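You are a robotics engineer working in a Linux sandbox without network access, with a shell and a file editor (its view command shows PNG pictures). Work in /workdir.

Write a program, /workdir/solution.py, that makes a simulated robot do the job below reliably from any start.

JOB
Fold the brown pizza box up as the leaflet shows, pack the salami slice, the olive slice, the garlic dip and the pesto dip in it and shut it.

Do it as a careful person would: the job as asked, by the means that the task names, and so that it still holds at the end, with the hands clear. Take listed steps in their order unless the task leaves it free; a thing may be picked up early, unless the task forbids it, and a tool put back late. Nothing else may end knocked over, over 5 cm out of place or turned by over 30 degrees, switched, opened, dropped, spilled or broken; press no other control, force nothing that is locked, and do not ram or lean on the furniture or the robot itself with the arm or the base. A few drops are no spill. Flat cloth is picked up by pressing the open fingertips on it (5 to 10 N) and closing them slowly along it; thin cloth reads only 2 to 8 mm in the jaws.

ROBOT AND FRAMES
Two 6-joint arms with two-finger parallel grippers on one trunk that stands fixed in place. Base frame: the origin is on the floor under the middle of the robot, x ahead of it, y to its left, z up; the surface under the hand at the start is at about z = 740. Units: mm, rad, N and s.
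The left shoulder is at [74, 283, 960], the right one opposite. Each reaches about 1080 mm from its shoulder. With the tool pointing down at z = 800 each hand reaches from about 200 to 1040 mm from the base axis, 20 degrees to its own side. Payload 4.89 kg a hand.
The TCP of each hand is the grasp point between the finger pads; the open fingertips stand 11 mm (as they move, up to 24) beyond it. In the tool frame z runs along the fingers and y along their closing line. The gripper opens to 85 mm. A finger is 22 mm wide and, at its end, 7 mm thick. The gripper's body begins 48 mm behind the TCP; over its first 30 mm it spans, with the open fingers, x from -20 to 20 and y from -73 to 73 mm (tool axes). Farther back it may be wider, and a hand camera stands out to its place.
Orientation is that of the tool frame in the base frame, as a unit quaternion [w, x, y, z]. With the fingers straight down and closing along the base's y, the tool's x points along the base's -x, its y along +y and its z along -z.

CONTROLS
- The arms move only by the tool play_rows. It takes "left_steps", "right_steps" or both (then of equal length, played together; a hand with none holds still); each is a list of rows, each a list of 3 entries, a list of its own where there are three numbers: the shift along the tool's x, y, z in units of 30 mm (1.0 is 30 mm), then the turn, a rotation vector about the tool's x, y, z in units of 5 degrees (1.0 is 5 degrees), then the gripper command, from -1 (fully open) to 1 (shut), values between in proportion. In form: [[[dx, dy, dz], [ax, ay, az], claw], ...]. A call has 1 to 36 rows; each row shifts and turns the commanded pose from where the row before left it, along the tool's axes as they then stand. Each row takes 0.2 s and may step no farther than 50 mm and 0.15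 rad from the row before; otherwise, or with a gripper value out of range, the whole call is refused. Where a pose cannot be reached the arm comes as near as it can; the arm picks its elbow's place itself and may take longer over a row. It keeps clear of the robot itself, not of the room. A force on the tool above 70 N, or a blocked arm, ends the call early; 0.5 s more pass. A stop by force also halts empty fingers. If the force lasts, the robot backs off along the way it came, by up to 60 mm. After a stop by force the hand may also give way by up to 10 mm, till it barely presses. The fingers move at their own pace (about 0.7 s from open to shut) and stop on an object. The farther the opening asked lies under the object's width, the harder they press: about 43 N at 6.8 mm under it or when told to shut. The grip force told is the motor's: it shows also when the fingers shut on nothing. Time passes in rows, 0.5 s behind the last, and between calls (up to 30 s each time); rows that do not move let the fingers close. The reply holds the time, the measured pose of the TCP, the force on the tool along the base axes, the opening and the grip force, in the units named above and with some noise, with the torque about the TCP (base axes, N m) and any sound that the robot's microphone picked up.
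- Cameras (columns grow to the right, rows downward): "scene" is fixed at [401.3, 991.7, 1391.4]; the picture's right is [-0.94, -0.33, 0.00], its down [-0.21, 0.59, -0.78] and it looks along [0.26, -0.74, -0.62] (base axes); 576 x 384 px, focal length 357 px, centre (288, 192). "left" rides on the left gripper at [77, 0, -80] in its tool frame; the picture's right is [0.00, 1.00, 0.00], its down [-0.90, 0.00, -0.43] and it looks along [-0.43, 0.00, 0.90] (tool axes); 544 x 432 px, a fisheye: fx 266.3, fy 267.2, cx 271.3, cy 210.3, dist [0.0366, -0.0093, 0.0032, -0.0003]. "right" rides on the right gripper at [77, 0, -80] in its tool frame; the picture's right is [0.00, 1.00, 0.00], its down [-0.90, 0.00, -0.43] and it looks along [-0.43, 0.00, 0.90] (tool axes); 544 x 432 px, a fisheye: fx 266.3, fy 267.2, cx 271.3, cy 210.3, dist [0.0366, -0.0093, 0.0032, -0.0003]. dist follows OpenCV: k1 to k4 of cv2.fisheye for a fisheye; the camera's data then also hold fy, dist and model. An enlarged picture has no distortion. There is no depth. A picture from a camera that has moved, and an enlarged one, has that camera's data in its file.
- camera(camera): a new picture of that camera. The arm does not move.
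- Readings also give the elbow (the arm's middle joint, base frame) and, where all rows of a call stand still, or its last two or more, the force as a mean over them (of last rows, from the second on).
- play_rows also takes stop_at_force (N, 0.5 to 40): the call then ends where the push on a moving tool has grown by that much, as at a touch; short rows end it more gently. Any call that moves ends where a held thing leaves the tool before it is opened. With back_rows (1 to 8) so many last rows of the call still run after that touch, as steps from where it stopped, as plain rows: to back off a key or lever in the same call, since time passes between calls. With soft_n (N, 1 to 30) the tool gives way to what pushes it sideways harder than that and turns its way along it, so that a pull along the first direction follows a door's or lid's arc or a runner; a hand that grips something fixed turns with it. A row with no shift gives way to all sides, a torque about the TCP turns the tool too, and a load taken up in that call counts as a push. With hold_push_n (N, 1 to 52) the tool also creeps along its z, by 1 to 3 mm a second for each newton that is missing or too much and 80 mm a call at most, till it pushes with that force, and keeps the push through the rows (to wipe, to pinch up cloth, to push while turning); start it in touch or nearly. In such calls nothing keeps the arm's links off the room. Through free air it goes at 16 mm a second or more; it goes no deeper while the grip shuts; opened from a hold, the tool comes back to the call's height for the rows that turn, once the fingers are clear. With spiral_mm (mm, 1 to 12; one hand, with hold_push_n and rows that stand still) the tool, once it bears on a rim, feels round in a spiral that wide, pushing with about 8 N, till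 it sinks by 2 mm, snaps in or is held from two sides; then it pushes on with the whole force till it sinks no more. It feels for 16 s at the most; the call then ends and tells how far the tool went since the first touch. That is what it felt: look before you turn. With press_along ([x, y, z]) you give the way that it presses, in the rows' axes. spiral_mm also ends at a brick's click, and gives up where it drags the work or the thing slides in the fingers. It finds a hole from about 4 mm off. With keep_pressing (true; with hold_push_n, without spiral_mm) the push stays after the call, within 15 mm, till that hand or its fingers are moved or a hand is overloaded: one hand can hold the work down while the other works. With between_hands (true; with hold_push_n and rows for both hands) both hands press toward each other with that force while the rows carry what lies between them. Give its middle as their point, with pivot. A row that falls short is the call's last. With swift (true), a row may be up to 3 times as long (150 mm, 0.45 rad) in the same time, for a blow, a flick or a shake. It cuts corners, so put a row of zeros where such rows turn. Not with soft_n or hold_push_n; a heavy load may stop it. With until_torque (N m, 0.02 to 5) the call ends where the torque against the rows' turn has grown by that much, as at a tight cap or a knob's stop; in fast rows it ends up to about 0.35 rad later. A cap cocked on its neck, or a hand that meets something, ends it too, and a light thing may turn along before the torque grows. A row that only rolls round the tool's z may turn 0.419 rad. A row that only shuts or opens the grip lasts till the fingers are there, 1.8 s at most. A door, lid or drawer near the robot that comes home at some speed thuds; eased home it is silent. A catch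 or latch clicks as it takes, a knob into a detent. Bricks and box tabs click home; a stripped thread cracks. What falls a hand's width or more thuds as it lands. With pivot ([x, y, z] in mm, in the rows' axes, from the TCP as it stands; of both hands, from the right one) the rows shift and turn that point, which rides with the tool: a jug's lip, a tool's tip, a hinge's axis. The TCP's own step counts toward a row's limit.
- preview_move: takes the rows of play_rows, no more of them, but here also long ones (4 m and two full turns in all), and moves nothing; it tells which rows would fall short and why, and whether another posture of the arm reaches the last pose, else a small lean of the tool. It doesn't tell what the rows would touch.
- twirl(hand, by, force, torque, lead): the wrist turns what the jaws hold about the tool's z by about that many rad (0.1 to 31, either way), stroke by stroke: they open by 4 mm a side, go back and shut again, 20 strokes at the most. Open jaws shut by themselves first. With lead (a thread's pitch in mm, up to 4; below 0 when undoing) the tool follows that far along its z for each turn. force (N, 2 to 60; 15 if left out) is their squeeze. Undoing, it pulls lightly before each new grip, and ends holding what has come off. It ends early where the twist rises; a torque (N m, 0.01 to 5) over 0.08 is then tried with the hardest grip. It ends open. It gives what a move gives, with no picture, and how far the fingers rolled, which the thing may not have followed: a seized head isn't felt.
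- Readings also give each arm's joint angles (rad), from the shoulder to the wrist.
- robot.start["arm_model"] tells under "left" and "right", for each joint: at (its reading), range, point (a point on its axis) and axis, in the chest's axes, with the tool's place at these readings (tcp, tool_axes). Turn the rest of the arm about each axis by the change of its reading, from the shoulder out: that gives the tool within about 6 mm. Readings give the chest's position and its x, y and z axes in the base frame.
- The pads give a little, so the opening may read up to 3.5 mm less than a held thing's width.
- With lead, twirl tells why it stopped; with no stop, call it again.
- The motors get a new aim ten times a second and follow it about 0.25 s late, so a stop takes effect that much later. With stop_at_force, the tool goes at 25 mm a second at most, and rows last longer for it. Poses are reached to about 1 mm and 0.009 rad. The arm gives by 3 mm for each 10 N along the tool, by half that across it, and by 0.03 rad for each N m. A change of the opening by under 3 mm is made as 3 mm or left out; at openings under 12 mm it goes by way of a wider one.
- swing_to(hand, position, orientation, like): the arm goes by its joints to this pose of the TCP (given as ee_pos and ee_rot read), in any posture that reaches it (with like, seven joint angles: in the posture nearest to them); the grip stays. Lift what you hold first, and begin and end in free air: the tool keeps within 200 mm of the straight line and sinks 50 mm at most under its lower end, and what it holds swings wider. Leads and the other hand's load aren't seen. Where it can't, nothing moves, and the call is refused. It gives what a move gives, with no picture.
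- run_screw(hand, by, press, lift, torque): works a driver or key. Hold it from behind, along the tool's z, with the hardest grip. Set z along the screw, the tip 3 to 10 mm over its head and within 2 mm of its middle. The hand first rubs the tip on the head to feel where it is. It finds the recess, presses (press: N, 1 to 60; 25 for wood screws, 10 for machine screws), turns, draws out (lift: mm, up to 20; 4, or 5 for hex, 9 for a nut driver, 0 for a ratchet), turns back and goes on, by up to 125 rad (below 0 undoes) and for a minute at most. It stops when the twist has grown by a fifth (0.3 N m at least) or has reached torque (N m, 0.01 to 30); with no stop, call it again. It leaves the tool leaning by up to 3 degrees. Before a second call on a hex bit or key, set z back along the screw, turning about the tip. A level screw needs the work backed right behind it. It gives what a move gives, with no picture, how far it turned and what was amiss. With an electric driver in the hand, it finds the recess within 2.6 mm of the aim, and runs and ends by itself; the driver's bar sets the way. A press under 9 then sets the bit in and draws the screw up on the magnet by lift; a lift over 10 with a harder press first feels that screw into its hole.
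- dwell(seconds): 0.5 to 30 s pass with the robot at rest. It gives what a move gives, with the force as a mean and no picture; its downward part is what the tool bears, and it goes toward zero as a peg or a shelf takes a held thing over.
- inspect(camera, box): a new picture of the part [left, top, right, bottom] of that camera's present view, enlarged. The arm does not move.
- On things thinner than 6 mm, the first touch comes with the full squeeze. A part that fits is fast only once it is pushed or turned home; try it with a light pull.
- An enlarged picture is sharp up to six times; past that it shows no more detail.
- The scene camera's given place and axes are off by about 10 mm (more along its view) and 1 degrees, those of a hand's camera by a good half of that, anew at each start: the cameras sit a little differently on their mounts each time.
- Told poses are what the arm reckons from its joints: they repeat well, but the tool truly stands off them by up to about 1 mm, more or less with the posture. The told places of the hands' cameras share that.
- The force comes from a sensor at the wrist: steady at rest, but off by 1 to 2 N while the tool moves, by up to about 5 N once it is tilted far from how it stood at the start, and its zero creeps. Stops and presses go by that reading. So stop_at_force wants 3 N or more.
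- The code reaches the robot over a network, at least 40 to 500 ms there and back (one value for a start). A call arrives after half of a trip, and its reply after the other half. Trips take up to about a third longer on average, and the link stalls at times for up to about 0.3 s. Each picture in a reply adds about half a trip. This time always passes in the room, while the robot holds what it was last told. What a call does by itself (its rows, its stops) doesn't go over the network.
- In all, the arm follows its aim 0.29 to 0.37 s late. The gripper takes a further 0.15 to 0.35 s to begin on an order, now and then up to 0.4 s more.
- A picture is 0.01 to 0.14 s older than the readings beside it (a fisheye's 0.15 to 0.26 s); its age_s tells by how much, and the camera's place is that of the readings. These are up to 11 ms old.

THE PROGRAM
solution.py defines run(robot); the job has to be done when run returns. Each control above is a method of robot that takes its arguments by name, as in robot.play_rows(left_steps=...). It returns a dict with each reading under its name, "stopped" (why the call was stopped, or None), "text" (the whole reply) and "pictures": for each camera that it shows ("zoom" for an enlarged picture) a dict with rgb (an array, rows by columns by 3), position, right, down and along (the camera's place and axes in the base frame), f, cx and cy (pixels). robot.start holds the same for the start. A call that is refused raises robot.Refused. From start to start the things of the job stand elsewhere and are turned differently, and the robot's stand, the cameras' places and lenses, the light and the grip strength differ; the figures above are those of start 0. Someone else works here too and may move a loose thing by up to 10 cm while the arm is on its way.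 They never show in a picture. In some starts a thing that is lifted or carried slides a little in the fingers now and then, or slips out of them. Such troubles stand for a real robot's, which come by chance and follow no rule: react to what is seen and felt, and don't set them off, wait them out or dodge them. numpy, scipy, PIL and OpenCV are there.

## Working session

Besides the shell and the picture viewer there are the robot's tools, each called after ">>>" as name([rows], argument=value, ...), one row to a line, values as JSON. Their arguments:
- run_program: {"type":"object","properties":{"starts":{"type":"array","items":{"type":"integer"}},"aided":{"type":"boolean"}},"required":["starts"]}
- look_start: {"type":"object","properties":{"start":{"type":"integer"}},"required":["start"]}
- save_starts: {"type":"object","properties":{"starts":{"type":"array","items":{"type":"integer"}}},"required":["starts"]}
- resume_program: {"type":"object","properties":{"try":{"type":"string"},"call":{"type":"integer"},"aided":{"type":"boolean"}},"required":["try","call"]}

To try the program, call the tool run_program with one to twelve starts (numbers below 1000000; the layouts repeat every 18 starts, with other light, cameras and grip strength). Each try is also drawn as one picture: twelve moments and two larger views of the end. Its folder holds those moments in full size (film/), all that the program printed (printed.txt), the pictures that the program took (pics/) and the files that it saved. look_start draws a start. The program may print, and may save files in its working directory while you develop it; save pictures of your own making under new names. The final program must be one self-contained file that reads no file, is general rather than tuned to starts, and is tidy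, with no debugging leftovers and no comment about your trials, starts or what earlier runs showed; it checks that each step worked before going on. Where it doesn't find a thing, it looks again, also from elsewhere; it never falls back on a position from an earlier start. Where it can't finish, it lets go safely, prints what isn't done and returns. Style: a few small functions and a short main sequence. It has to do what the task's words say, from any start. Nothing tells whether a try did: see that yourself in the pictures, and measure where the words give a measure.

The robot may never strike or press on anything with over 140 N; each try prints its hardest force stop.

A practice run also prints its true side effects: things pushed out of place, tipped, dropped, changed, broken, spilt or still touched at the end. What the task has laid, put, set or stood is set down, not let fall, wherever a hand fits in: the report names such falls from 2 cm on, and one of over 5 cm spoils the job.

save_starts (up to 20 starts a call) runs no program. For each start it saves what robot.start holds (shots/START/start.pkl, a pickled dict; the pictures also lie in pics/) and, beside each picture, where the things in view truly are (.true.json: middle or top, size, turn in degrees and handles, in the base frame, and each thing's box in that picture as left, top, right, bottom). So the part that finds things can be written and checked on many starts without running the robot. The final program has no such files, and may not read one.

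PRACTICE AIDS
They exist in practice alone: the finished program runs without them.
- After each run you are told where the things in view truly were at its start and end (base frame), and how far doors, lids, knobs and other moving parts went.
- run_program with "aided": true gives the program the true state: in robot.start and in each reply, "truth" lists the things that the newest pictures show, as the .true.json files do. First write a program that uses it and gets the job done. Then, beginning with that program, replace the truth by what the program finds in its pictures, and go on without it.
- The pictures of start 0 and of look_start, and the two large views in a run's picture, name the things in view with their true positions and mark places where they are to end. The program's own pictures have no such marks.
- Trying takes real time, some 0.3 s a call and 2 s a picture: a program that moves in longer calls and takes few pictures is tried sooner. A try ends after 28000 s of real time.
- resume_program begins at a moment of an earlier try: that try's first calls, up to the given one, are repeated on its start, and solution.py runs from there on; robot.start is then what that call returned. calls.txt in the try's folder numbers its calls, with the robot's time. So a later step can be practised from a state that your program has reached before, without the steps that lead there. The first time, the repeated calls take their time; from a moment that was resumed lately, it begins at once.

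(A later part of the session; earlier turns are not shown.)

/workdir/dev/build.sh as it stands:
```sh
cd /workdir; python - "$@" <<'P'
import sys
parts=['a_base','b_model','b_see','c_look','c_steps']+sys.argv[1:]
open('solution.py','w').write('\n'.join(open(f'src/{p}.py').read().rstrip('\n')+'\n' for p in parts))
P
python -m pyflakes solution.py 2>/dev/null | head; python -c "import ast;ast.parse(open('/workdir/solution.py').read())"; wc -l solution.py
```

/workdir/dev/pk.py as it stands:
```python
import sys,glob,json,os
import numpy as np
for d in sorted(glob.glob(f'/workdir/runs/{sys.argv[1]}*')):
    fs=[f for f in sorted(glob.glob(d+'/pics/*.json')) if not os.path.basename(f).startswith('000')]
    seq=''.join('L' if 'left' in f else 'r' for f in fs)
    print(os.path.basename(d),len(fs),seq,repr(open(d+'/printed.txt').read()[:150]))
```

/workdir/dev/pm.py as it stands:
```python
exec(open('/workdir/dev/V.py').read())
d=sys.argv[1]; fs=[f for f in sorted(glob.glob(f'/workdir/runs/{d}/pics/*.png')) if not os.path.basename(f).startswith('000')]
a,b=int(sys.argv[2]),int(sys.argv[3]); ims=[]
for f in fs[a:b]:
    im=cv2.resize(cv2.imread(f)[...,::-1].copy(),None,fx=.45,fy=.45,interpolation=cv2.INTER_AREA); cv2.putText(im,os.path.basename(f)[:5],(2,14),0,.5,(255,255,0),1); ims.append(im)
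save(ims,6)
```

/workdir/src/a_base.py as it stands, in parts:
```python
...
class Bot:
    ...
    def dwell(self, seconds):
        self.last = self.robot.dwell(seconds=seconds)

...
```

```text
truly, at the start (base frame, mm): brown pizza box middle [730.0, 234.0, 741.0], turned -3.0 degrees; salami slice middle [834.0, -69.0, 760.0], turned 98.0 degrees; brown pizza box inside top [730.0, 236.0, 743.0], turned -3.0 degrees; olive slice middle [753.0, -81.0, 760.0], turned 98.0 degrees; garlic dip middle [676.0, -128.0, 763.0], turned 98.0 degrees; pesto dip middle [627.0, -64.0, 763.0], turned 98.0 degrees; brown pizza box left side middle [614.0, 240.0, 741.0], turned to 0.0 degrees (shut 90.0, open 0.0); brown pizza box left back ear middle [620.0, 361.0, 741.0], turned to 0.0 degrees (shut 90.0, open 0.0); brown pizza box back wall middle [737.0, 356.0, 741.0], turned to -0.0 degrees (shut 90.0, open 0.0); soap valve middle [648.0, -305.0, 752.0], turned -90.0 degrees; bristle head middle [578.0, -375.0, 759.0], turned -90.0 degrees; brown pizza box left front ear middle [608.0, 118.0, 741.0], turned to -0.0 degrees (shut 90.0, open 0.0); brown pizza box front wall middle [724.0, 112.0, 741.0], turned to -0.0 degrees (shut 90.0, open 0.0); serving board middle [736.0, -84.0, 745.0], turned 98.0 degrees; brown pizza box right side middle [847.0, 228.0, 741.0], turned to 0.0 degrees (shut 90.0, open 0.0); brown pizza box left lid wing middle [636.0, 481.0, 741.0], turned to 0.0 degrees (shut 90.0, open 0.0)
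truly, at the end (base frame, mm): brown pizza box middle [665.0, 158.0, 741.0], turned 17.0 degrees; salami slice middle [653.0, 121.0, 753.0], turned 17.0 degrees; brown pizza box inside top [665.0, 160.0, 743.0], turned 17.0 degrees; olive slice middle [631.0, 191.0, 753.0], turned 17.0 degrees; garlic dip middle [726.0, 143.0, 756.0], turned 91.0 degrees; pesto dip middle [705.0, 212.0, 756.0], turned 83.0 degrees; brown pizza box wall top middle [693.0, 69.0, 792.0], turned to 87.2 degrees (shut 90.0, open 0.0); brown pizza box lid flap middle [690.0, 77.0, 772.0], turned to 87.3 degrees (shut 90.0, open 0.0); brown pizza box front wall middle [694.0, 66.0, 767.0], turned to 89.4 degrees (shut 90.0, open 0.0); brown pizza box inner wall middle [692.0, 73.0, 767.0], turned to 92.0 degrees (shut 90.0, open 0.0); brown pizza box lid middle [663.0, 165.0, 792.0], turned to 92.3 degrees (shut 90.0, open 0.0); serving board middle [736.0, -84.0, 745.0], turned 98.0 degrees; brown pizza box right lid wing middle [746.0, 187.0, 772.0], turned to 93.7 degrees (shut 90.0, open 0.0); brown pizza box right side middle [753.0, 185.0, 767.0], turned to 89.3 degrees (shut 90.0, open 0.0); brown pizza box left lid wing middle [582.0, 137.0, 772.0], turned to 94.1 degrees (shut 90.0, open 0.0); brown pizza box left side middle [578.0, 132.0, 767.0], turned to 90.1 degrees (shut 90.0, open 0.0)
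truly, parts that move: brown pizza box left side turns from 90 (shut) to 0 (open) degrees: 0 at the start, 0 to 139.4 on the way, 90.1 at the end; brown pizza box left back ear turns from 90 (shut) to 0 (open) degrees: 0 at the start, -10 to 143.3 on the way, 89.5 at the end; brown pizza box back wall turns from 90 (shut) to 0 (open) degrees: -0 at the start, -0 to 90.5 on the way, 87.5 at the end; brown pizza box left front ear turns from 90 (shut) to 0 (open) degrees: -0 at the start, -10 to 142.8 on the way, 89.6 at the end; brown pizza box front wall turns from 90 (shut) to 0 (open) degrees: -0 at the start, -0.1 to 90.6 on the way, 89.4 at the end; brown pizza box right side turns from 90 (shut) to 0 (open) degrees: 0 at the start, 0 to 140.6 on the way, 89.3 at the end; brown pizza box left lid wing turns from 90 (shut) to 0 (open) degrees: 0 at the start, 0 to 157.8 on the way, 94.1 at the end; brown pizza box right back ear turns from 90 (shut) to 0 (open) degrees: 0 at the start, -12.5 to 144 on the way, 89.4 at the end

start 131: the program ran to its end; ended at 791 s after 306 calls; force stops 0; side effects: none; picture: runs/069_start131/film.png
truly, at the start (base frame, mm): brown pizza box middle [804.0, 150.0, 741.0], turned -6.0 degrees; salami slice middle [952.0, -218.0, 760.0], turned 77.0 degrees; brown pizza box inside top [804.0, 152.0, 743.0], turned -6.0 degrees; olive slice middle [873.0, -199.0, 760.0], turned 77.0 degrees; garlic dip middle [784.0, -215.0, 763.0], turned 77.0 degrees; pesto dip middle [760.0, -138.0, 763.0], turned 77.0 degrees; brown pizza box left back ear middle [700.0, 282.0, 741.0], turned to 0.0 degrees (shut 90.0, open 0.0); brown pizza box left lid wing middle [721.0, 401.0, 741.0], turned to 0.0 degrees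 (shut 90.0, open 0.0); brown pizza box left side middle [688.0, 162.0, 741.0], turned to 0.0 degrees (shut 90.0, open 0.0); brown pizza box back wall middle [816.0, 272.0, 741.0], turned to -0.0 degrees (shut 90.0, open 0.0); brown pizza box lid middle [827.0, 387.0, 741.0], turned to 0.0 degrees (shut 90.0, open 0.0); bristle head middle [678.0, -475.0, 759.0], turned -90.0 degrees; soap valve middle [748.0, -405.0, 752.0], turned -90.0 degrees; brown pizza box lid flap middle [838.0, 499.0, 741.0], turned to 0.0 degrees (shut 90.0, open 0.0); brown pizza box right back ear middle [932.0, 260.0, 741.0], turned to 0.0 degrees (shut 90.0, open 0.0); brown pizza box left front ear middle [676.0, 40.0, 741.0], turned to -0.0 degrees (shut 90.0, open 0.0)
truly, at the end (base frame, mm): brown pizza box middle [766.0, 137.0, 741.0], turned 20.0 degrees; salami slice middle [753.0, 99.0, 753.0], turned 20.0 degrees; brown pizza box inside top [766.0, 139.0, 743.0], turned 20.0 degrees; olive slice middle [729.0, 167.0, 753.0], turned 20.0 degrees; garlic dip middle [826.0, 126.0, 756.0], turned 81.0 degrees; pesto dip middle [801.0, 194.0, 756.0], turned 76.0 degrees; brown pizza box wall top middle [799.0, 49.0, 792.0], turned to 86.8 degrees (shut 90.0, open 0.0); brown pizza box lid flap middle [796.0, 57.0, 773.0], turned to 87.6 degrees (shut 90.0, open 0.0); brown pizza box front wall middle [800.0, 46.0, 767.0], turned to 89.4 degrees (shut 90.0, open 0.0); brown pizza box inner wall middle [797.0, 53.0, 767.0], turned to 92.4 degrees (shut 90.0, open 0.0); brown pizza box lid middle [764.0, 144.0, 792.0], turned to 92.0 degrees (shut 90.0, open 0.0); brown pizza box right lid wing middle [846.0, 170.0, 773.0], turned to 93.1 degrees (shut 90.0, open 0.0); brown pizza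 box right side middle [852.0, 169.0, 767.0], turned to 89.9 degrees (shut 90.0, open 0.0); brown pizza box left lid wing middle [684.0, 111.0, 773.0], turned to 92.6 degrees (shut 90.0, open 0.0); brown pizza box left side middle [681.0, 106.0, 767.0], turned to 90.7 degrees (shut 90.0, open 0.0); serving board middle [855.0, -195.0, 745.0], turned 77.0 degrees
truly, parts that move: brown pizza box left back ear turns from 90 (shut) to 0 (open) degrees: 0 at the start, -7.2 to 144.9 on the way, 89.5 at the end; brown pizza box left lid wing turns from 90 (shut) to 0 (open) degrees: 0 at the start, -0.1 to 155.2 on the way, 92.6 at the end; brown pizza box left side turns from 90 (shut) to 0 (open) degrees: 0 at the start, 0 to 138.1 on the way, 90.7 at the end; brown pizza box back wall turns from 90 (shut) to 0 (open) degrees: -0 at the start, -0 to 90.5 on the way, 87.4 at the end; brown pizza box lid turns from 90 (shut) to 0 (open) degrees: 0 at the start, -0.5 to 92 on the way, 92 at the end; brown pizza box lid flap turns from 90 (shut) to 0 (open) degrees: 0 at the start, 0 to 111.9 on the way, 87.6 at the end; brown pizza box right back ear turns from 90 (shut) to 0 (open) degrees: 0 at the start, -5.6 to 142.8 on the way, 89.4 at the end; brown pizza box left front ear turns from 90 (shut) to 0 (open) degrees: -0 at the start, -7.2 to 142.3 on the way, 89.6 at the end

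start 132: the program ran to its end; ended at 794 s after 283 calls; force stops 0; side effects: none; picture: runs/069_start132/film.png
truly, at the start (base frame, mm): brown pizza box middle [700.0, 134.0, 741.0], turned 22.0 degrees; salami slice middle [847.0, -232.0, 760.0], turned 76.0 degrees; brown pizza box inside top [700.0, 135.0, 743.0], turned 22.0 degrees; olive slice middle [767.0, -212.0, 760.0], turned 76.0 degrees; garlic dip middle [678.0, -225.0, 763.0], turned 76.0 degrees; pesto dip middle [656.0, -148.0, 763.0], turned 76.0 degrees; pump spring middle [678.0, -425.0, 753.0], turned -90.0 degrees; soap valve middle [648.0, -355.0, 752.0], turned -90.0 degrees; pump piston middle [748.0, -380.0, 754.0], turned -90.0 degrees; bristle head middle [578.0, -425.0, 759.0], turned -90.0 degrees; brush stand middle [658.0, -540.0, 751.0], turned -90.0 degrees; brown pizza box back wall middle [655.0, 246.0, 741.0], turned to -0.0 degrees (shut 90.0, open 0.0); brown pizza box right back ear middle [763.0, 290.0, 741.0], turned to 0.0 degrees (shut 90.0, open 0.0); brown pizza box left back ear middle [547.0, 202.0, 741.0], turned to 0.0 degrees (shut 90.0, open 0.0); brown pizza box lid middle [611.0, 354.0, 741.0], turned to -0.0 degrees (shut 90.0, open 0.0); serving board middle [750.0, -207.0, 745.0], turned 76.0 degrees
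truly, at the end (base frame, mm): brown pizza box middle [665.0, 155.0, 741.0], turned 17.0 degrees; salami slice middle [650.0, 118.0, 753.0], turned 17.0 degrees; brown pizza box inside top [664.0, 157.0, 743.0], turned 17.0 degrees; olive slice middle [630.0, 188.0, 753.0], turned 17.0 degrees; garlic dip middle [725.0, 142.0, 756.0], turned 74.0 degrees; pesto dip middle [706.0, 211.0, 756.0], turned 69.0 degrees; brown pizza box wall top middle [692.0, 66.0, 792.0], turned to 87.6 degrees (shut 90.0, open 0.0); brown pizza box lid flap middle [689.0, 74.0, 771.0], turned to 87.1 degrees (shut 90.0, open 0.0); brown pizza box front wall middle [693.0, 63.0, 767.0], turned to 89.4 degrees (shut 90.0, open 0.0); brown pizza box inner wall middle [691.0, 69.0, 767.0], turned to 91.6 degrees (shut 90.0, open 0.0); brown pizza box lid middle [663.0, 162.0, 791.0], turned to 92.5 degrees (shut 90.0, open 0.0); brown pizza box right lid wing middle [746.0, 183.0, 772.0], turned to 94.7 degrees (shut 90.0, open 0.0); brown pizza box right side middle [753.0, 182.0, 767.0], turned to 89.8 degrees (shut 90.0, open 0.0); brown pizza box left lid wing middle [582.0, 134.0, 772.0], turned to 95.2 degrees (shut 90.0, open 0.0); brown pizza box left side middle [578.0, 129.0, 767.0], turned to 90.6 degrees (shut 90.0, open 0.0); brown pizza box back wall middle [637.0, 249.0, 767.0], turned to 87.5 degrees (shut 90.0, open 0.0)
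truly, parts that move: brown pizza box back wall turns from 90 (shut) to 0 (open) degrees: -0 at the start, -0 to 90.5 on the way, 87.5 at the end; brown pizza box right back ear turns from 90 (shut) to 0 (open) degrees: 0 at the start, -11.5 to 143.2 on the way, 89.4 at the end; brown pizza box left back ear turns from 90 (shut) to 0 (open) degrees: 0 at the start, -9.6 to 144.5 on the way, 89.5 at the end; brown pizza box lid turns from 90 (shut) to 0 (open) degrees: -0 at the start, -0.5 to 92.5 on the way, 92.5 at the end; brown pizza box left side turns from 90 (shut) to 0 (open) degrees: 0 at the start, 0 to 139.2 on the way, 90.6 at the end; brown pizza box right lid wing turns from 90 (shut) to 0 (open) degrees: 0 at the start, -0.5 to 158.3 on the way, 94.7 at the end; brown pizza box left lid wing turns from 90 (shut) to 0 (open) degrees: 0 at the start, -0.2 to 159 on the way, 95.2 at the end; brown pizza box right side turns from 90 (shut) to 0 (open) degrees: 0 at the start, 0 to 140.1 on the way, 89.8 at the end

start 133: the program ran to its end; ended at 818 s after 279 calls; force stops 0; side effects: none; picture: runs/069_start133/film.png
truly, at the start (base frame, mm): brown pizza box middle [743.0, 178.0, 741.0], turned -4.0 degrees; salami slice middle [906.0, -225.0, 760.0], turned 70.0 degrees; brown pizza box inside top [743.0, 180.0, 743.0], turned -4.0 degrees; olive slice middle [829.0, -197.0, 760.0], turned 70.0 degrees; garlic dip middle [739.0, -202.0, 763.0], turned 70.0 degrees; pesto dip middle [725.0, -123.0, 763.0], turned 70.0 degrees; bristle head middle [628.0, -425.0, 759.0], turned -90.0 degrees; soap valve middle [698.0, -355.0, 752.0], turned -90.0 degrees; pump spring middle [728.0, -425.0, 753.0], turned -90.0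 degrees; brown pizza box left side middle [627.0, 185.0, 741.0], turned to 0.0 degrees (shut 90.0, open 0.0); pump piston middle [798.0, -380.0, 754.0], turned -90.0 degrees; brown pizza box left back ear middle [634.0, 306.0, 741.0], turned to 0.0 degrees (shut 90.0, open 0.0); brown pizza box left front ear middle [619.0, 63.0, 741.0], turned to -0.0 degrees (shut 90.0, open 0.0); serving board middle [812.0, -191.0, 745.0], turned 70.0 degrees; brush stand middle [708.0, -540.0, 751.0], turned -90.0 degrees; brown pizza box back wall middle [751.0, 300.0, 741.0], turned to -0.0 degrees (shut 90.0, open 0.0)
truly, at the end (base frame, mm): brown pizza box middle [712.0, 145.0, 741.0], turned 19.0 degrees; salami slice middle [700.0, 106.0, 753.0], turned 18.0 degrees; brown pizza box inside top [712.0, 147.0, 743.0], turned 19.0 degrees; olive slice middle [676.0, 177.0, 753.0], turned 18.0 degrees; garlic dip middle [772.0, 132.0, 756.0], turned 71.0 degrees; pesto dip middle [749.0, 202.0, 756.0], turned 65.0 degrees; brown pizza box wall top middle [742.0, 56.0, 792.0], turned to 87.2 degrees (shut 90.0, open 0.0); brown pizza box front wall middle [743.0, 53.0, 767.0], turned to 89.4 degrees (shut 90.0, open 0.0); brown pizza box lid flap middle [740.0, 64.0, 769.0], turned to 86.8 degrees (shut 90.0, open 0.0); brown pizza box inner wall middle [741.0, 60.0, 767.0], turned to 92.0 degrees (shut 90.0, open 0.0); brown pizza box lid middle [710.0, 152.0, 791.0], turned to 92.9 degrees (shut 90.0, open 0.0); brown pizza box right lid wing middle [792.0, 176.0, 771.0], turned to 92.5 degrees (shut 90.0, open 0.0); brown pizza box right side middle [799.0, 174.0, 767.0], turned to 90.2 degrees (shut 90.0, open 0.0); brown pizza box left lid wing middle [629.0, 121.0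, 771.0], turned to 92.5 degrees (shut 90.0, open 0.0); brown pizza box left side middle [626.0, 116.0, 767.0], turned to 90.6 degrees (shut 90.0, open 0.0); serving board middle [812.0, -191.0, 745.0], turned 70.0 degrees
truly, parts that move: brown pizza box left side turns from 90 (shut) to 0 (open) degrees: 0 at the start, 0 to 139.3 on the way, 90.6 at the end; brown pizza box left back ear turns from 90 (shut) to 0 (open) degrees: 0 at the start, -9.8 to 144.8 on the way, 89.5 at the end; brown pizza box left front ear turns from 90 (shut) to 0 (open) degrees: -0 at the start, -9.8 to 143.1 on the way, 89.6 at the end; brown pizza box back wall turns from 90 (shut) to 0 (open) degrees: -0 at the start, -0 to 90.5 on the way, 87.5 at the end; brown pizza box right back ear turns from 90 (shut) to 0 (open) degrees: 0 at the start, -6.5 to 143.5 on the way, 89.5 at the end; brown pizza box lid turns from 90 (shut) to 0 (open) degrees: 0 at the start, -0.5 to 92.9 on the way, 92.9 at the end; brown pizza box right side turns from 90 (shut) to 0 (open) degrees: 0 at the start, 0 to 137.7 on the way, 90.2 at the end; brown pizza box left lid wing turns from 90 (shut) to 0 (open) degrees: 0 at the start, 0 to 155.3 on the way, 92.5 at the end

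start 134: the program ran to its end; ended at 863 s after 280 calls; force stops 0; side effects: none; picture: runs/069_start134/film.png
truly, at the start (base frame, mm): brown pizza box middle [774.0, 219.0, 741.0], turned 11.0 degrees; salami slice middle [838.0, -121.0, 760.0], turned -89.0 degrees; brown pizza box inside top [774.0, 221.0, 743.0], turned 11.0 degrees; olive slice middle [920.0, -119.0, 760.0], turned -89.0 degrees; garlic dip middle [1002.0, -82.0, 763.0], turned -89.0 degrees; pesto dip middle [1044.0, -151.0, 763.0], turned -89.0 degrees; bristle head middle [628.0, -375.0, 759.0], turned -90.0 degrees; brown pizza box left side middle [660.0, 198.0, 741.0], turned to 0.0 degrees (shut 90.0, open 0.0); brown pizza box left back ear middle [637.0, 317.0, 741.0], turned to 0.0 degrees (shut 90.0, open 0.0); soap valve middle [698.0, -305.0, 752.0], turned -90.0 degrees; pump spring middle [728.0, -375.0, 753.0], turned -90.0 degrees; pump piston middle [798.0, -330.0, 754.0], turned -90.0 degrees; brush stand middle [708.0, -490.0, 751.0], turned -90.0 degrees; brown pizza box left front ear middle [683.0, 77.0, 741.0], turned to -0.0 degrees (shut 90.0, open 0.0); brown pizza box left lid wing middle [624.0, 437.0, 741.0], turned to 0.0 degrees (shut 90.0, open 0.0); brown pizza box back wall middle [751.0, 339.0, 741.0], turned to -0.0 degrees (shut 90.0, open 0.0)
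truly, at the end (base frame, mm): brown pizza box middle [716.0, 142.0, 741.0], turned 19.0 degrees; salami slice middle [705.0, 103.0, 753.0], turned -161.0 degrees; brown pizza box inside top [716.0, 143.0, 743.0], turned 19.0 degrees; olive slice middle [680.0, 173.0, 753.0], turned -160.0 degrees; garlic dip middle [778.0, 131.0, 756.0], turned -89.0 degrees; pesto dip middle [753.0, 199.0, 756.0], turned -85.0 degrees; brown pizza box wall top middle [747.0, 53.0, 792.0], turned to 87.5 degrees (shut 90.0, open 0.0); brown pizza box lid flap middle [744.0, 61.0, 772.0], turned to 87.3 degrees (shut 90.0, open 0.0); brown pizza box front wall middle [748.0, 50.0, 767.0], turned to 89.4 degrees (shut 90.0, open 0.0); brown pizza box inner wall middle [746.0, 57.0, 767.0], turned to 91.7 degrees (shut 90.0, open 0.0); brown pizza box lid middle [714.0, 148.0, 792.0], turned to 92.3 degrees (shut 90.0, open 0.0); brown pizza box right lid wing middle [796.0, 173.0, 772.0], turned to 93.2 degrees (shut 90.0, open 0.0); brown pizza box right side middle [802.0, 172.0, 767.0], turned to 90.5 degrees (shut 90.0, open 0.0); brown pizza box left lid wing middle [634.0, 117.0, 772.0], turned to 92.6 degrees (shut 90.0, open 0.0); brown pizza box left side middle [630.0, 112.0, 767.0], turned to 90.0 degrees (shut 90.0, open 0.0); serving board middle [938.0, -119.0, 745.0], turned -89.0 degrees
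truly, parts that move: brown pizza box left side turns from 90 (shut) to 0 (open) degrees: 0 at the start, 0 to 139 on the way, 90 at the end; brown pizza box left back ear turns from 90 (shut) to 0 (open) degrees: 0 at the start, -9.2 to 143.6 on the way, 89.4 at the end; brown pizza box left front ear turns from 90 (shut) to 0 (open) degrees: -0 at the start, -9.2 to 145 on the way, 89.6 at the end; brown pizza box left lid wing turns from 90 (shut) to 0 (open) degrees: 0 at the start, 0 to 155.5 on the way, 92.6 at the end; brown pizza box back wall turns from 90 (shut) to 0 (open) degrees: -0 at the start, -0 to 90.5 on the way, 87.5 at the end; brown pizza box right back ear turns from 90 (shut) to 0 (open) degrees: 0 at the start, -7.7 to 144.3 on the way, 89.5 at the end; brown pizza box lid turns from 90 (shut) to 0 (open) degrees: 0 at the start, -0.5 to 92.3 on the way, 92.3 at the end; brown pizza box right side turns from 90 (shut) to 0 (open) degrees: 0 at the start, 0 to 138.3 on the way, 90.5 at the end

start 135: the program ran to its end; ended at 749 s after 279 calls; force stops 0; side effects: none; picture: runs/069_start135/film.png
truly, at the start (base frame, mm): brown pizza box middle [826.0, 96.0, 741.0], turned -9.0 degrees; salami slice middle [723.0, -188.0, 760.0], turned -87.0 degrees; brown pizza box inside top [827.0, 98.0, 743.0], turned -9.0 degrees; olive slice middle [805.0, -184.0, 760.0], turned -87.0 degrees; garlic dip middle [886.0, -145.0, 763.0], turned -87.0 degrees; pesto dip middle [929.0, -213.0, 763.0], turned -87.0 degrees; brown pizza box left back ear middle [731.0, 234.0, 741.0], turned to 0.0 degrees (shut 90.0, open 0.0); brown pizza box left lid wing middle [760.0, 352.0, 741.0], turned to 0.0 degrees (shut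 90.0, open 0.0); bristle head middle [678.0, -475.0, 759.0], turned -90.0 degrees; soap valve middle [748.0, -405.0, 752.0], turned -90.0 degrees; pump spring middle [778.0, -475.0, 753.0], turned -90.0 degrees; brown pizza box left side middle [711.0, 115.0, 741.0], turned to 0.0 degrees (shut 90.0, open 0.0); brown pizza box back wall middle [846.0, 216.0, 741.0], turned to -0.0 degrees (shut 90.0, open 0.0); brown pizza box lid middle [865.0, 331.0, 741.0], turned to 0.0 degrees (shut 90.0, open 0.0); pump piston middle [848.0, -430.0, 754.0], turned -90.0 degrees; brush stand middle [758.0, -590.0, 751.0], turned -90.0 degrees
truly, at the end (base frame, mm): brown pizza box middle [763.0, 134.0, 741.0], turned 21.0 degrees; salami slice middle [753.0, 96.0, 753.0], turned -158.0 degrees; brown pizza box inside top [763.0, 136.0, 743.0], turned 21.0 degrees; olive slice middle [727.0, 165.0, 753.0], turned -158.0 degrees; garlic dip middle [827.0, 125.0, 756.0], turned -84.0 degrees; pesto dip middle [798.0, 193.0, 756.0], turned -80.0 degrees; brown pizza box wall top middle [797.0, 47.0, 792.0], turned to 87.4 degrees (shut 90.0, open 0.0); brown pizza box lid flap middle [794.0, 54.0, 771.0], turned to 87.2 degrees (shut 90.0, open 0.0); brown pizza box front wall middle [798.0, 44.0, 767.0], turned to 89.4 degrees (shut 90.0, open 0.0); brown pizza box inner wall middle [795.0, 50.0, 767.0], turned to 91.7 degrees (shut 90.0, open 0.0); brown pizza box lid middle [761.0, 141.0, 792.0], turned to 92.5 degrees (shut 90.0, open 0.0); brown pizza box right lid wing middle [842.0, 168.0, 772.0], turned to 93.2 degrees (shut 90.0, open 0.0); brown pizza box right side middle [849.0, 167.0, 767.0], turned to 89.3 degrees (shut 90.0, open 0.0); brown pizza box left lid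 wing middle [682.0, 107.0, 772.0], turned to 92.6 degrees (shut 90.0, open 0.0); brown pizza box left side middle [678.0, 101.0, 767.0], turned to 90.0 degrees (shut 90.0, open 0.0); leaflet middle [1066.0, 85.0, 885.0], turned -89.0 degrees
truly, parts that move: brown pizza box left back ear turns from 90 (shut) to 0 (open) degrees: 0 at the start, -7 to 143.7 on the way, 89.4 at the end; brown pizza box left lid wing turns from 90 (shut) to 0 (open) degrees: 0 at the start, 0 to 155.3 on the way, 92.6 at the end; brown pizza box left side turns from 90 (shut) to 0 (open) degrees: 0 at the start, 0 to 138 on the way, 90 at the end; brown pizza box back wall turns from 90 (shut) to 0 (open) degrees: -0 at the start, -0 to 90.5 on the way, 87.5 at the end; brown pizza box lid turns from 90 (shut) to 0 (open) degrees: 0 at the start, -0.5 to 92.5 on the way, 92.5 at the end; brown pizza box right back ear turns from 90 (shut) to 0 (open) degrees: 0 at the start, -6.3 to 143.3 on the way, 89.4 at the end; brown pizza box right side turns from 90 (shut) to 0 (open) degrees: 0 at the start, 0 to 137.6 on the way, 89.3 at the end; brown pizza box right lid wing turns from 90 (shut) to 0 (open) degrees: 0 at the start, 0 to 156.6 on the way, 93.2 at the end
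```

```bash
cd /workdir; python dev/pk.py 069; for s in 125 129 131; do n=$(python dev/pk.py 069 | grep start$s | awk '{print $3}' | sed -E 's/.*LLLLLLLLL(r+)Lr$/\1/' | tr -d '\n' | wc -c); echo $s $n; python dev/pm.py 069_start$s -$((n+2)) -2; cp dev/m.png dev/m$s.png; done
```

```text
069_start124 49 LLLLLLrrrLLLrrrrrLLLLLLLLLrrrrrrrrrrrrrrrrrrrrrLr ''
069_start125 57 LLLLLLrrrLLLrrrrrLLLLLLLLLLLrrrrrrrrrrrrrrrrrrrrrrrrrrrLr ''
069_start126 51 LLLLLLrrrLLLrrrrrLLLLLLLLLLLrrrrrrrrrrrrrrrrrrrrrLr ''
069_start127 49 LLLLLLrrrLLLrrrrrLLLLLLLLLrrrrrrrrrrrrrrrrrrrrrLr ''
069_start128 49 LLLLLLrrrLLLrrrrrLLLLLLLLLrrrrrrrrrrrrrrrrrrrrrLr ''
069_start129 55 LLLLLLrrrLLLrrrrrLLLLLLLLLrrrrrrrrrrrrrrrrrrrrrrrrrrrLr ''
069_start130 49 LLLLLLrrrLLLrrrrrLLLLLLLLLrrrrrrrrrrrrrrrrrrrrrLr ''
069_start131 54 LLLLLLrrrLLLrrrrrLLLLLLLLLrrrrrrrrrrrrrrrrrrrrrrrrrrLr ''
069_start132 51 LLLLLLrrrLLLrrrrrLLLLLLLLLrrrrrrrrrrrrrrrrrrrrrrrLr ''
069_start133 49 LLLLLLrrrLLLrrrrrLLLLLLLLLrrrrrrrrrrrrrrrrrrrrrLr ''
069_start134 49 LLLLLLrrrLLLrrrrrLLLLLLLLLrrrrrrrrrrrrrrrrrrrrrLr ''
069_start135 49 LLLLLLrrrLLLrrrrrLLLLLLLLLrrrrrrrrrrrrrrrrrrrrrLr ''
125 27
129 27
131 26
```

View /workdir/dev/m125.png

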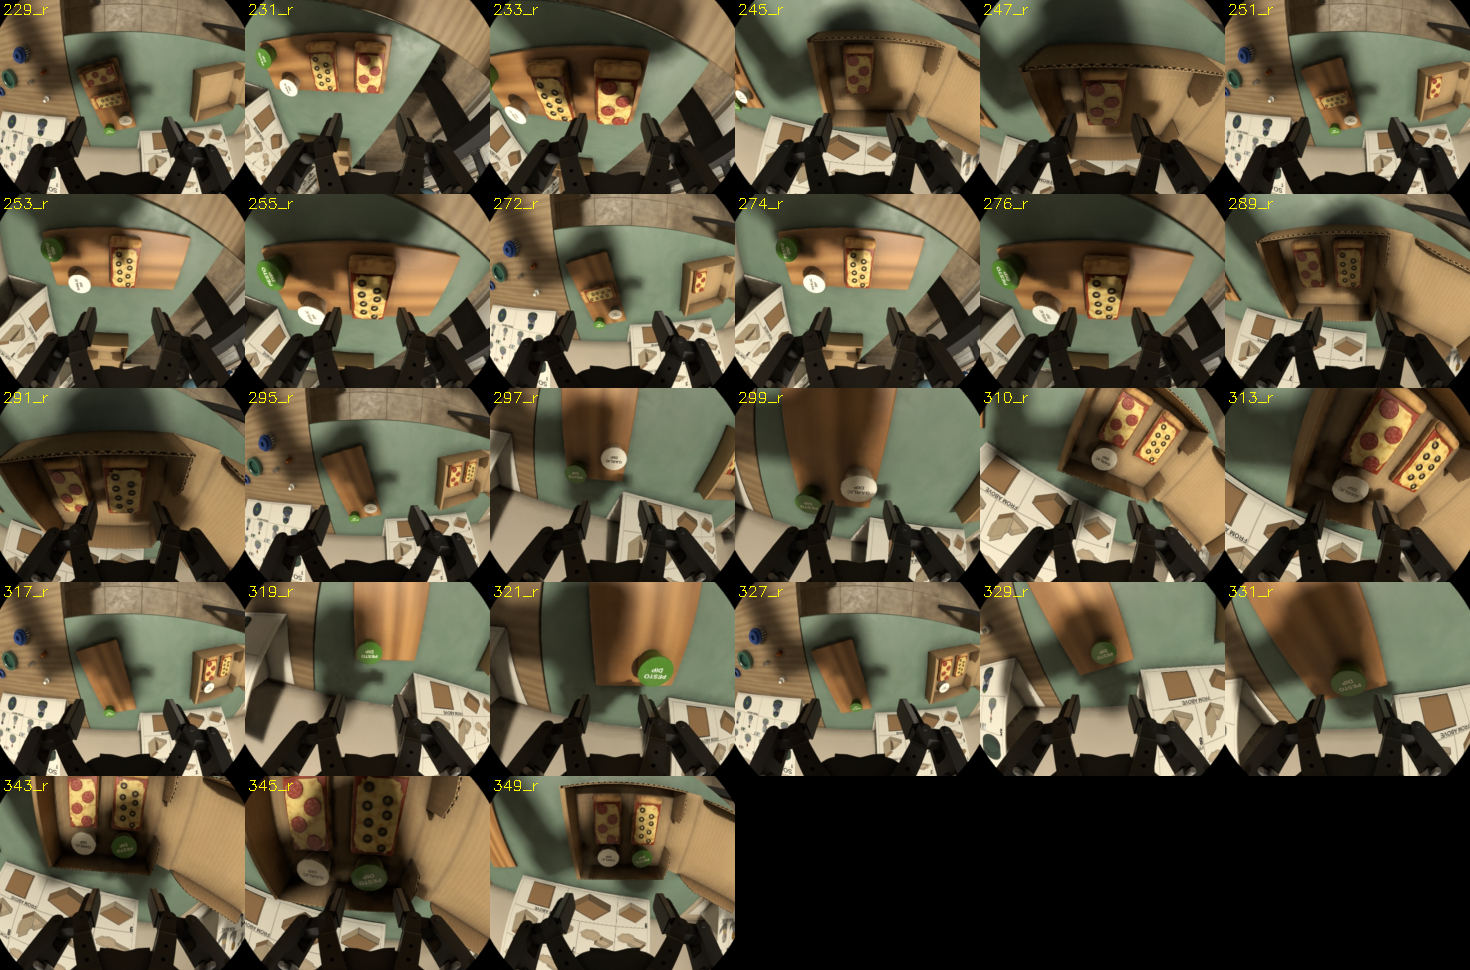

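View /workdir/dev/m129.png

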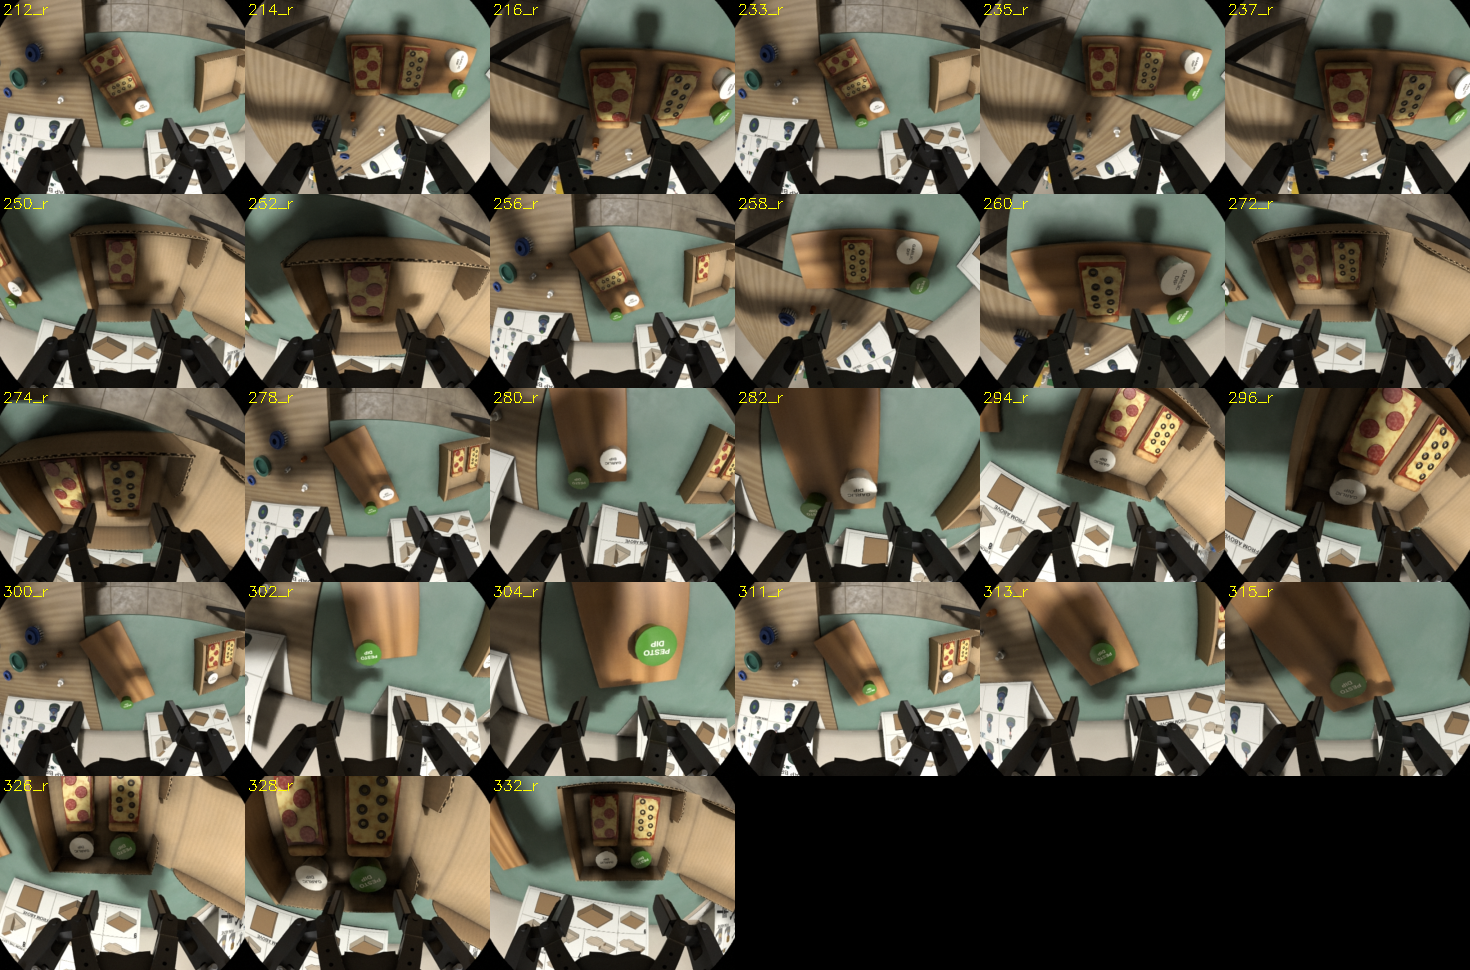

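View /workdir/dev/m131.png

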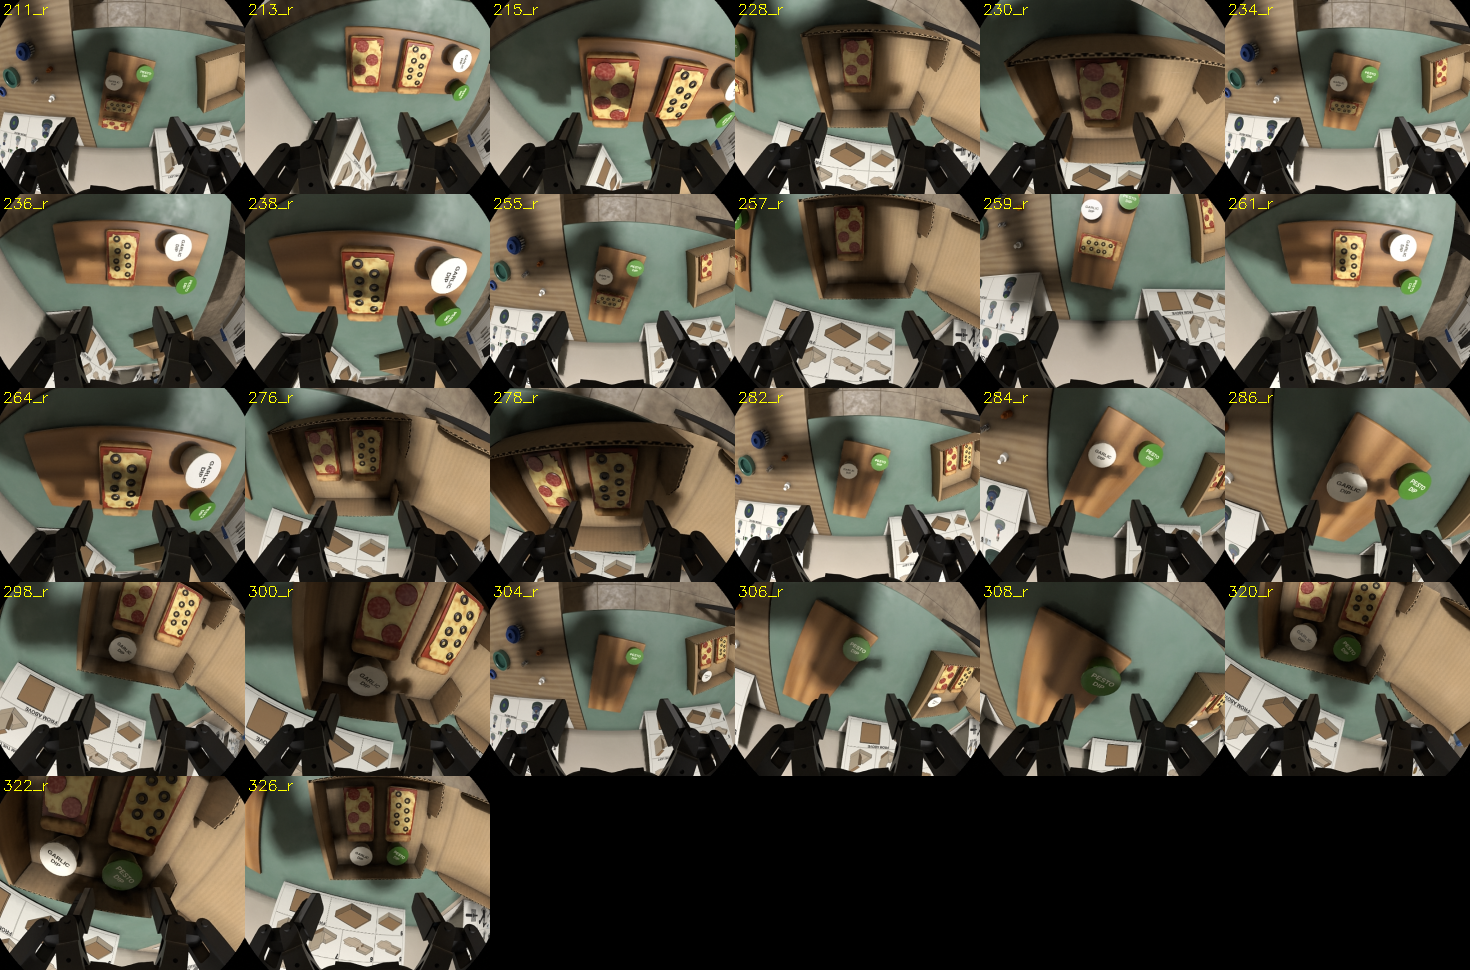

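```bash
cd /workdir && for s in 125 129 131; do echo $s; grep -n dwell runs/069_start$s/calls.txt | tail -8 | cut -d: -f2 | tr '\n' ';'; echo; done; echo; awk '$1>=228 && $1<=250' runs/069_start125/calls.txt | tr '\n' ';'; echo; echo; awk '$1>=192 && $1<=214' runs/069_start129/calls.txt | tr '\n' ';'; echo; echo;  awk '$1>=212 && $1<=234' runs/069_start131/calls.txt | tr '\n' ';'
```

```text
125
161 483.8 s dwell;168 516.0 s dwell;173 544.7 s dwell;180 574.6 s dwell;220 643.0 s dwell;221 644.1 s dwell;222 645.2 s dwell;326 832.3 s dwell;
129
143 473.1 s dwell;150 506.8 s dwell;155 536.5 s dwell;162 568.7 s dwell;181 605.3 s dwell;182 606.5 s dwell;183 607.8 s dwell;308 846.2 s dwell;
131
143 443.5 s dwell;150 476.4 s dwell;155 505.6 s dwell;162 535.0 s dwell;203 605.6 s dwell;204 606.7 s dwell;205 607.8 s dwell;304 789.0 s dwell;

228 654.3 s play_rows;229 658.5 s play_rows;230 658.5 s camera;231 663.6 s play_rows;232 663.8 s camera;233 665.3 s play_rows;234 665.4 s camera;235 666.8 s play_rows;236 668.8 s play_rows;237 671.6 s play_rows;238 672.5 s play_rows;239 674.2 s play_rows;240 678.4 s play_rows;241 681.9 s play_rows;242 683.6 s play_rows;243 684.5 s play_rows;244 685.6 s play_rows;245 686.9 s play_rows;246 687.0 s camera;247 688.6 s play_rows;248 688.7 s camera;249 689.8 s play_rows;250 690.7 s play_rows;

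192 625.3 s play_rows;193 625.5 s camera;194 627.3 s play_rows;195 627.5 s camera;196 629.1 s play_rows;197 631.3 s play_rows;198 634.1 s play_rows;199 636.0 s play_rows;200 639.7 s play_rows;201 643.5 s play_rows;202 644.7 s play_rows;203 646.8 s play_rows;204 647.9 s play_rows;205 649.2 s play_rows;206 650.8 s play_rows;207 651.0 s camera;208 652.8 s play_rows;209 653.0 s camera;210 654.4 s play_rows;211 655.5 s play_rows;212 658.4 s play_rows;213 658.6 s camera;214 662.7 s play_rows;

212 619.8 s play_rows;213 619.9 s camera;214 624.1 s play_rows;215 624.2 s camera;216 628.4 s play_rows;217 628.5 s camera;218 633.6 s play_rows;219 633.7 s camera;220 635.2 s play_rows;221 635.4 s camera;222 636.9 s play_rows;223 638.8 s play_rows;224 641.7 s play_rows;225 642.7 s play_rows;226 644.0 s play_rows;227 647.9 s play_rows;228 651.4 s play_rows;229 653.0 s play_rows;230 653.9 s play_rows;231 655.0 s play_rows;232 656.3 s play_rows;233 656.4 s camera;234 657.9 s play_rows;
```

```bash
cd /workdir && cat > solution.py <<'P'
def run(robot):
    def show(r, tag):
        t = [(x['name'], x['centre'], x.get('tilt')) for x in r.get('truth', []) if 'slice' in x['name']]
        rest = ' '.join(l for l in r['text'].split('\n') if not l.startswith(('time', 'left', 'right_', 'right j', 'chest')))
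        print(tag, r['right_ee_pos'], r['right_opening'], r['right_grasp_force'], r['right_contact_force'], t, rest[:300])
    show(robot.start, 'start')
    for i in range(3):
        show(robot.dwell(seconds=.5), 'dwell')
    show(robot.camera(camera='right'), 'cam')
P
```

```text
(no output)
```

>>> resume_program(try="069_start125", call=219, aided=true)

```text
start 125: the program crashed; ended at 645 s after 4 calls; force stops 0; side effects: none; picture: runs/070_start125/film.png
truly, at the start (base frame, mm): brown pizza box middle [636.0, 145.0, 741.0], turned -10.0 degrees; salami slice middle [616.0, -226.0, 760.0], turned -75.0 degrees; brown pizza box inside top [636.0, 147.0, 743.0], turned -10.0 degrees; olive slice middle [696.0, -205.0, 760.0], turned -75.0 degrees; garlic dip middle [767.0, -150.0, 763.0], turned -75.0 degrees; pesto dip middle [823.0, -207.0, 763.0], turned -75.0 degrees; pump piston middle [698.0, -430.0, 754.0], turned -90.0 degrees; soap valve middle [598.0, -405.0, 752.0], turned -90.0 degrees; brown pizza box left side middle [521.0, 166.0, 741.0], turned to 0.0 degrees (shut 90.0, open 0.0); pump spring middle [628.0, -475.0, 753.0], turned -90.0 degrees; brown pizza box left back ear middle [543.0, 285.0, 741.0], turned to 0.0 degrees (shut 90.0, open 0.0); brown pizza box back wall middle [658.0, 265.0, 741.0], turned to -0.0 degrees (shut 90.0, open 0.0); serving board middle [713.0, -201.0, 745.0], turned -75.0 degrees; bristle head middle [528.0, -475.0, 759.0], turned -90.0 degrees; brown pizza box right side middle [751.0, 124.0, 741.0], turned to 0.0 degrees (shut 90.0, open 0.0); brown pizza box left front ear middle [499.0, 46.0, 741.0], turned to -0.0 degrees (shut 90.0, open 0.0)
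truly, at the end (base frame, mm): brown pizza box middle [659.0, 171.0, 741.0], turned 15.0 degrees; salami slice middle [645.0, 135.0, 753.0], turned -165.0 degrees; brown pizza box inside top [659.0, 173.0, 743.0], turned 15.0 degrees; olive slice middle [695.0, -205.0, 760.0], turned -75.0 degrees; garlic dip middle [767.0, -150.0, 763.0], turned -75.0 degrees; pesto dip middle [823.0, -207.0, 763.0], turned -75.0 degrees; serving board middle [713.0, -201.0, 745.0], turned -75.0 degrees; brown pizza box lid flap middle [590.0, 435.0, 907.0], turned to 65.6 degrees (shut 90.0, open 0.0); brown pizza box right lid wing middle [692.0, 384.0, 847.0], turned to 92.8 degrees (shut 90.0, open 0.0); soap valve middle [598.0, -405.0, 752.0], turned -90.0 degrees; pump piston middle [698.0, -430.0, 754.0], turned -90.0 degrees; brown pizza box lid middle [606.0, 372.0, 830.0], turned to 2.6 degrees (shut 90.0, open 0.0); brown pizza box left lid wing middle [526.0, 340.0, 847.0], turned to 92.7 degrees (shut 90.0, open 0.0); pump spring middle [628.0, -475.0, 753.0], turned -90.0 degrees; brown pizza box left front ear middle [623.0, 65.0, 766.0], turned to 89.6 degrees (shut 90.0, open 0.0); brown pizza box wall top middle [683.0, 81.0, 792.0], turned to 87.2 degrees (shut 90.0, open 0.0)
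truly, parts that move: brown pizza box left side turns from 90 (shut) to 0 (open) degrees: 0 at the start, 0 to 139.9 on the way, 90.7 at the end; brown pizza box left back ear turns from 90 (shut) to 0 (open) degrees: 0 at the start, -11.1 to 144.8 on the way, 86.8 at the end; brown pizza box back wall turns from 90 (shut) to 0 (open) degrees: -0 at the start, -0 to 87.2 on the way, 36.8 at the end; brown pizza box right side turns from 90 (shut) to 0 (open) degrees: 0 at the start, 0 to 137.6 on the way, 90.5 at the end; brown pizza box left front ear turns from 90 (shut) to 0 (open) degrees: -0 at the start, -11.1 to 142.7 on the way, 89.6 at the end; brown pizza box right back ear turns from 90 (shut) to 0 (open) degrees: 0 at the start, -6.3 to 144.3 on the way, 86.6 at the end; brown pizza box lid turns from 90 (shut) to 0 (open) degrees: 0 at the start, -0.5 to 14.6 on the way, 2.6 at the end; brown pizza box left lid wing turns from 90 (shut) to 0 (open) degrees: 0 at the start, 0 to 155.1 on the way, 92.7 at the end
start [695.7, -209.4, 837.2] 47.2 0.2 [-0.2, -1.2, -1.3] [('salami slice', [645.0, 135.0, 753.0], 0), ('olive slice', [695.0, -205.0, 760.0], 0)] 
dwell [695.8, -209.3, 837.2] 47.2 0.1 [-0.1, -1.7, -1.4] [('salami slice', [645.0, 135.0, 753.0], 0), ('olive slice', [695.0, -205.0, 760.0], 0)] 
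dwell [695.8, -209.3, 837.2] 47.2 0.0 [-0.4, -1.6, -1.2] [('salami slice', [645.0, 135.0, 753.0], 0), ('olive slice', [695.0, -205.0, 760.0], 0)] 
dwell [695.8, -209.3, 837.2] 47.2 0.1 [-0.1, -1.6, -1.3] [('salami slice', [645.0, 135.0, 753.0], 0), ('olive slice', [695.0, -205.0, 760.0], 0)] 
Traceback (most recent call last):
  File "solution.py", line 9, in run
    show(robot.camera(camera='right'), 'cam')
    ~~~~^^^^^^^^^^^^^^^^^^^^^^^^^^^^^^^^^^^^^
  File "solution.py", line 5, in show
    print(tag, r['right_ee_pos'], r['right_opening'], r['right_grasp_force'], r['right_contact_force'], t, rest[:300])
               ~^^^^^^^^^^^^^^^^
KeyError: 'right_ee_pos'
```

```bash
cd /workdir && cat > solution.py <<'P'
def run(robot):
    def show(r, tag):
        t = [(x['name'], x['centre'], x.get('tilt')) for x in r.get('truth', []) if 'slice' in x['name']]
        rest = ' '.join(l for l in r['text'].split('\n') if not l.startswith(('time', 'left', 'right_', 'right j', 'chest')))
        print(tag, r['right_ee_pos'], r['right_opening'], r['right_grasp_force'], r['right_contact_force'], t, rest[:300])
    show(robot.start, 'start')
    for i in range(2):
        show(robot.dwell(seconds=.5), 'dwell')
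P
grep -h -E "^[0-9]+ take " runs/05[5-9]_*/log.txt runs/06[0-7]_*/log.txt 2>/dev/null | awk '{for(i=1;i<=NF;i++) if($i=="op") print $(i+1), $(i+2)}' | awk '$1>44 && $1<50' | sort -n | awk '{k=int($1*4)/4; n[k]++; s[k]+=$2; if(!(k in m)||$2<m[k])m[k]=$2; if($2>M[k])M[k]=$2} END{for(k in n) print k, n[k], s[k]/n[k], m[k], M[k]}' | sort -n
```

```text
44.5 2 2.2 1.7 2.7
44.75 10 2.35 1.8 3.1
45 5 2 1.5 2.6
45.5 9 1.53333 0.1 2.3
45.75 4 1.75 1.6 2.1
46 25 1.584 0.8 2.1
46.25 20 1.07 0.5 1.9
46.5 3 0.766667 0.3 1.2
46.75 10 1.17 0.4 1.7
47 1 1 1.0 1.0
47.5 1 0.1 0.1 0.1
```

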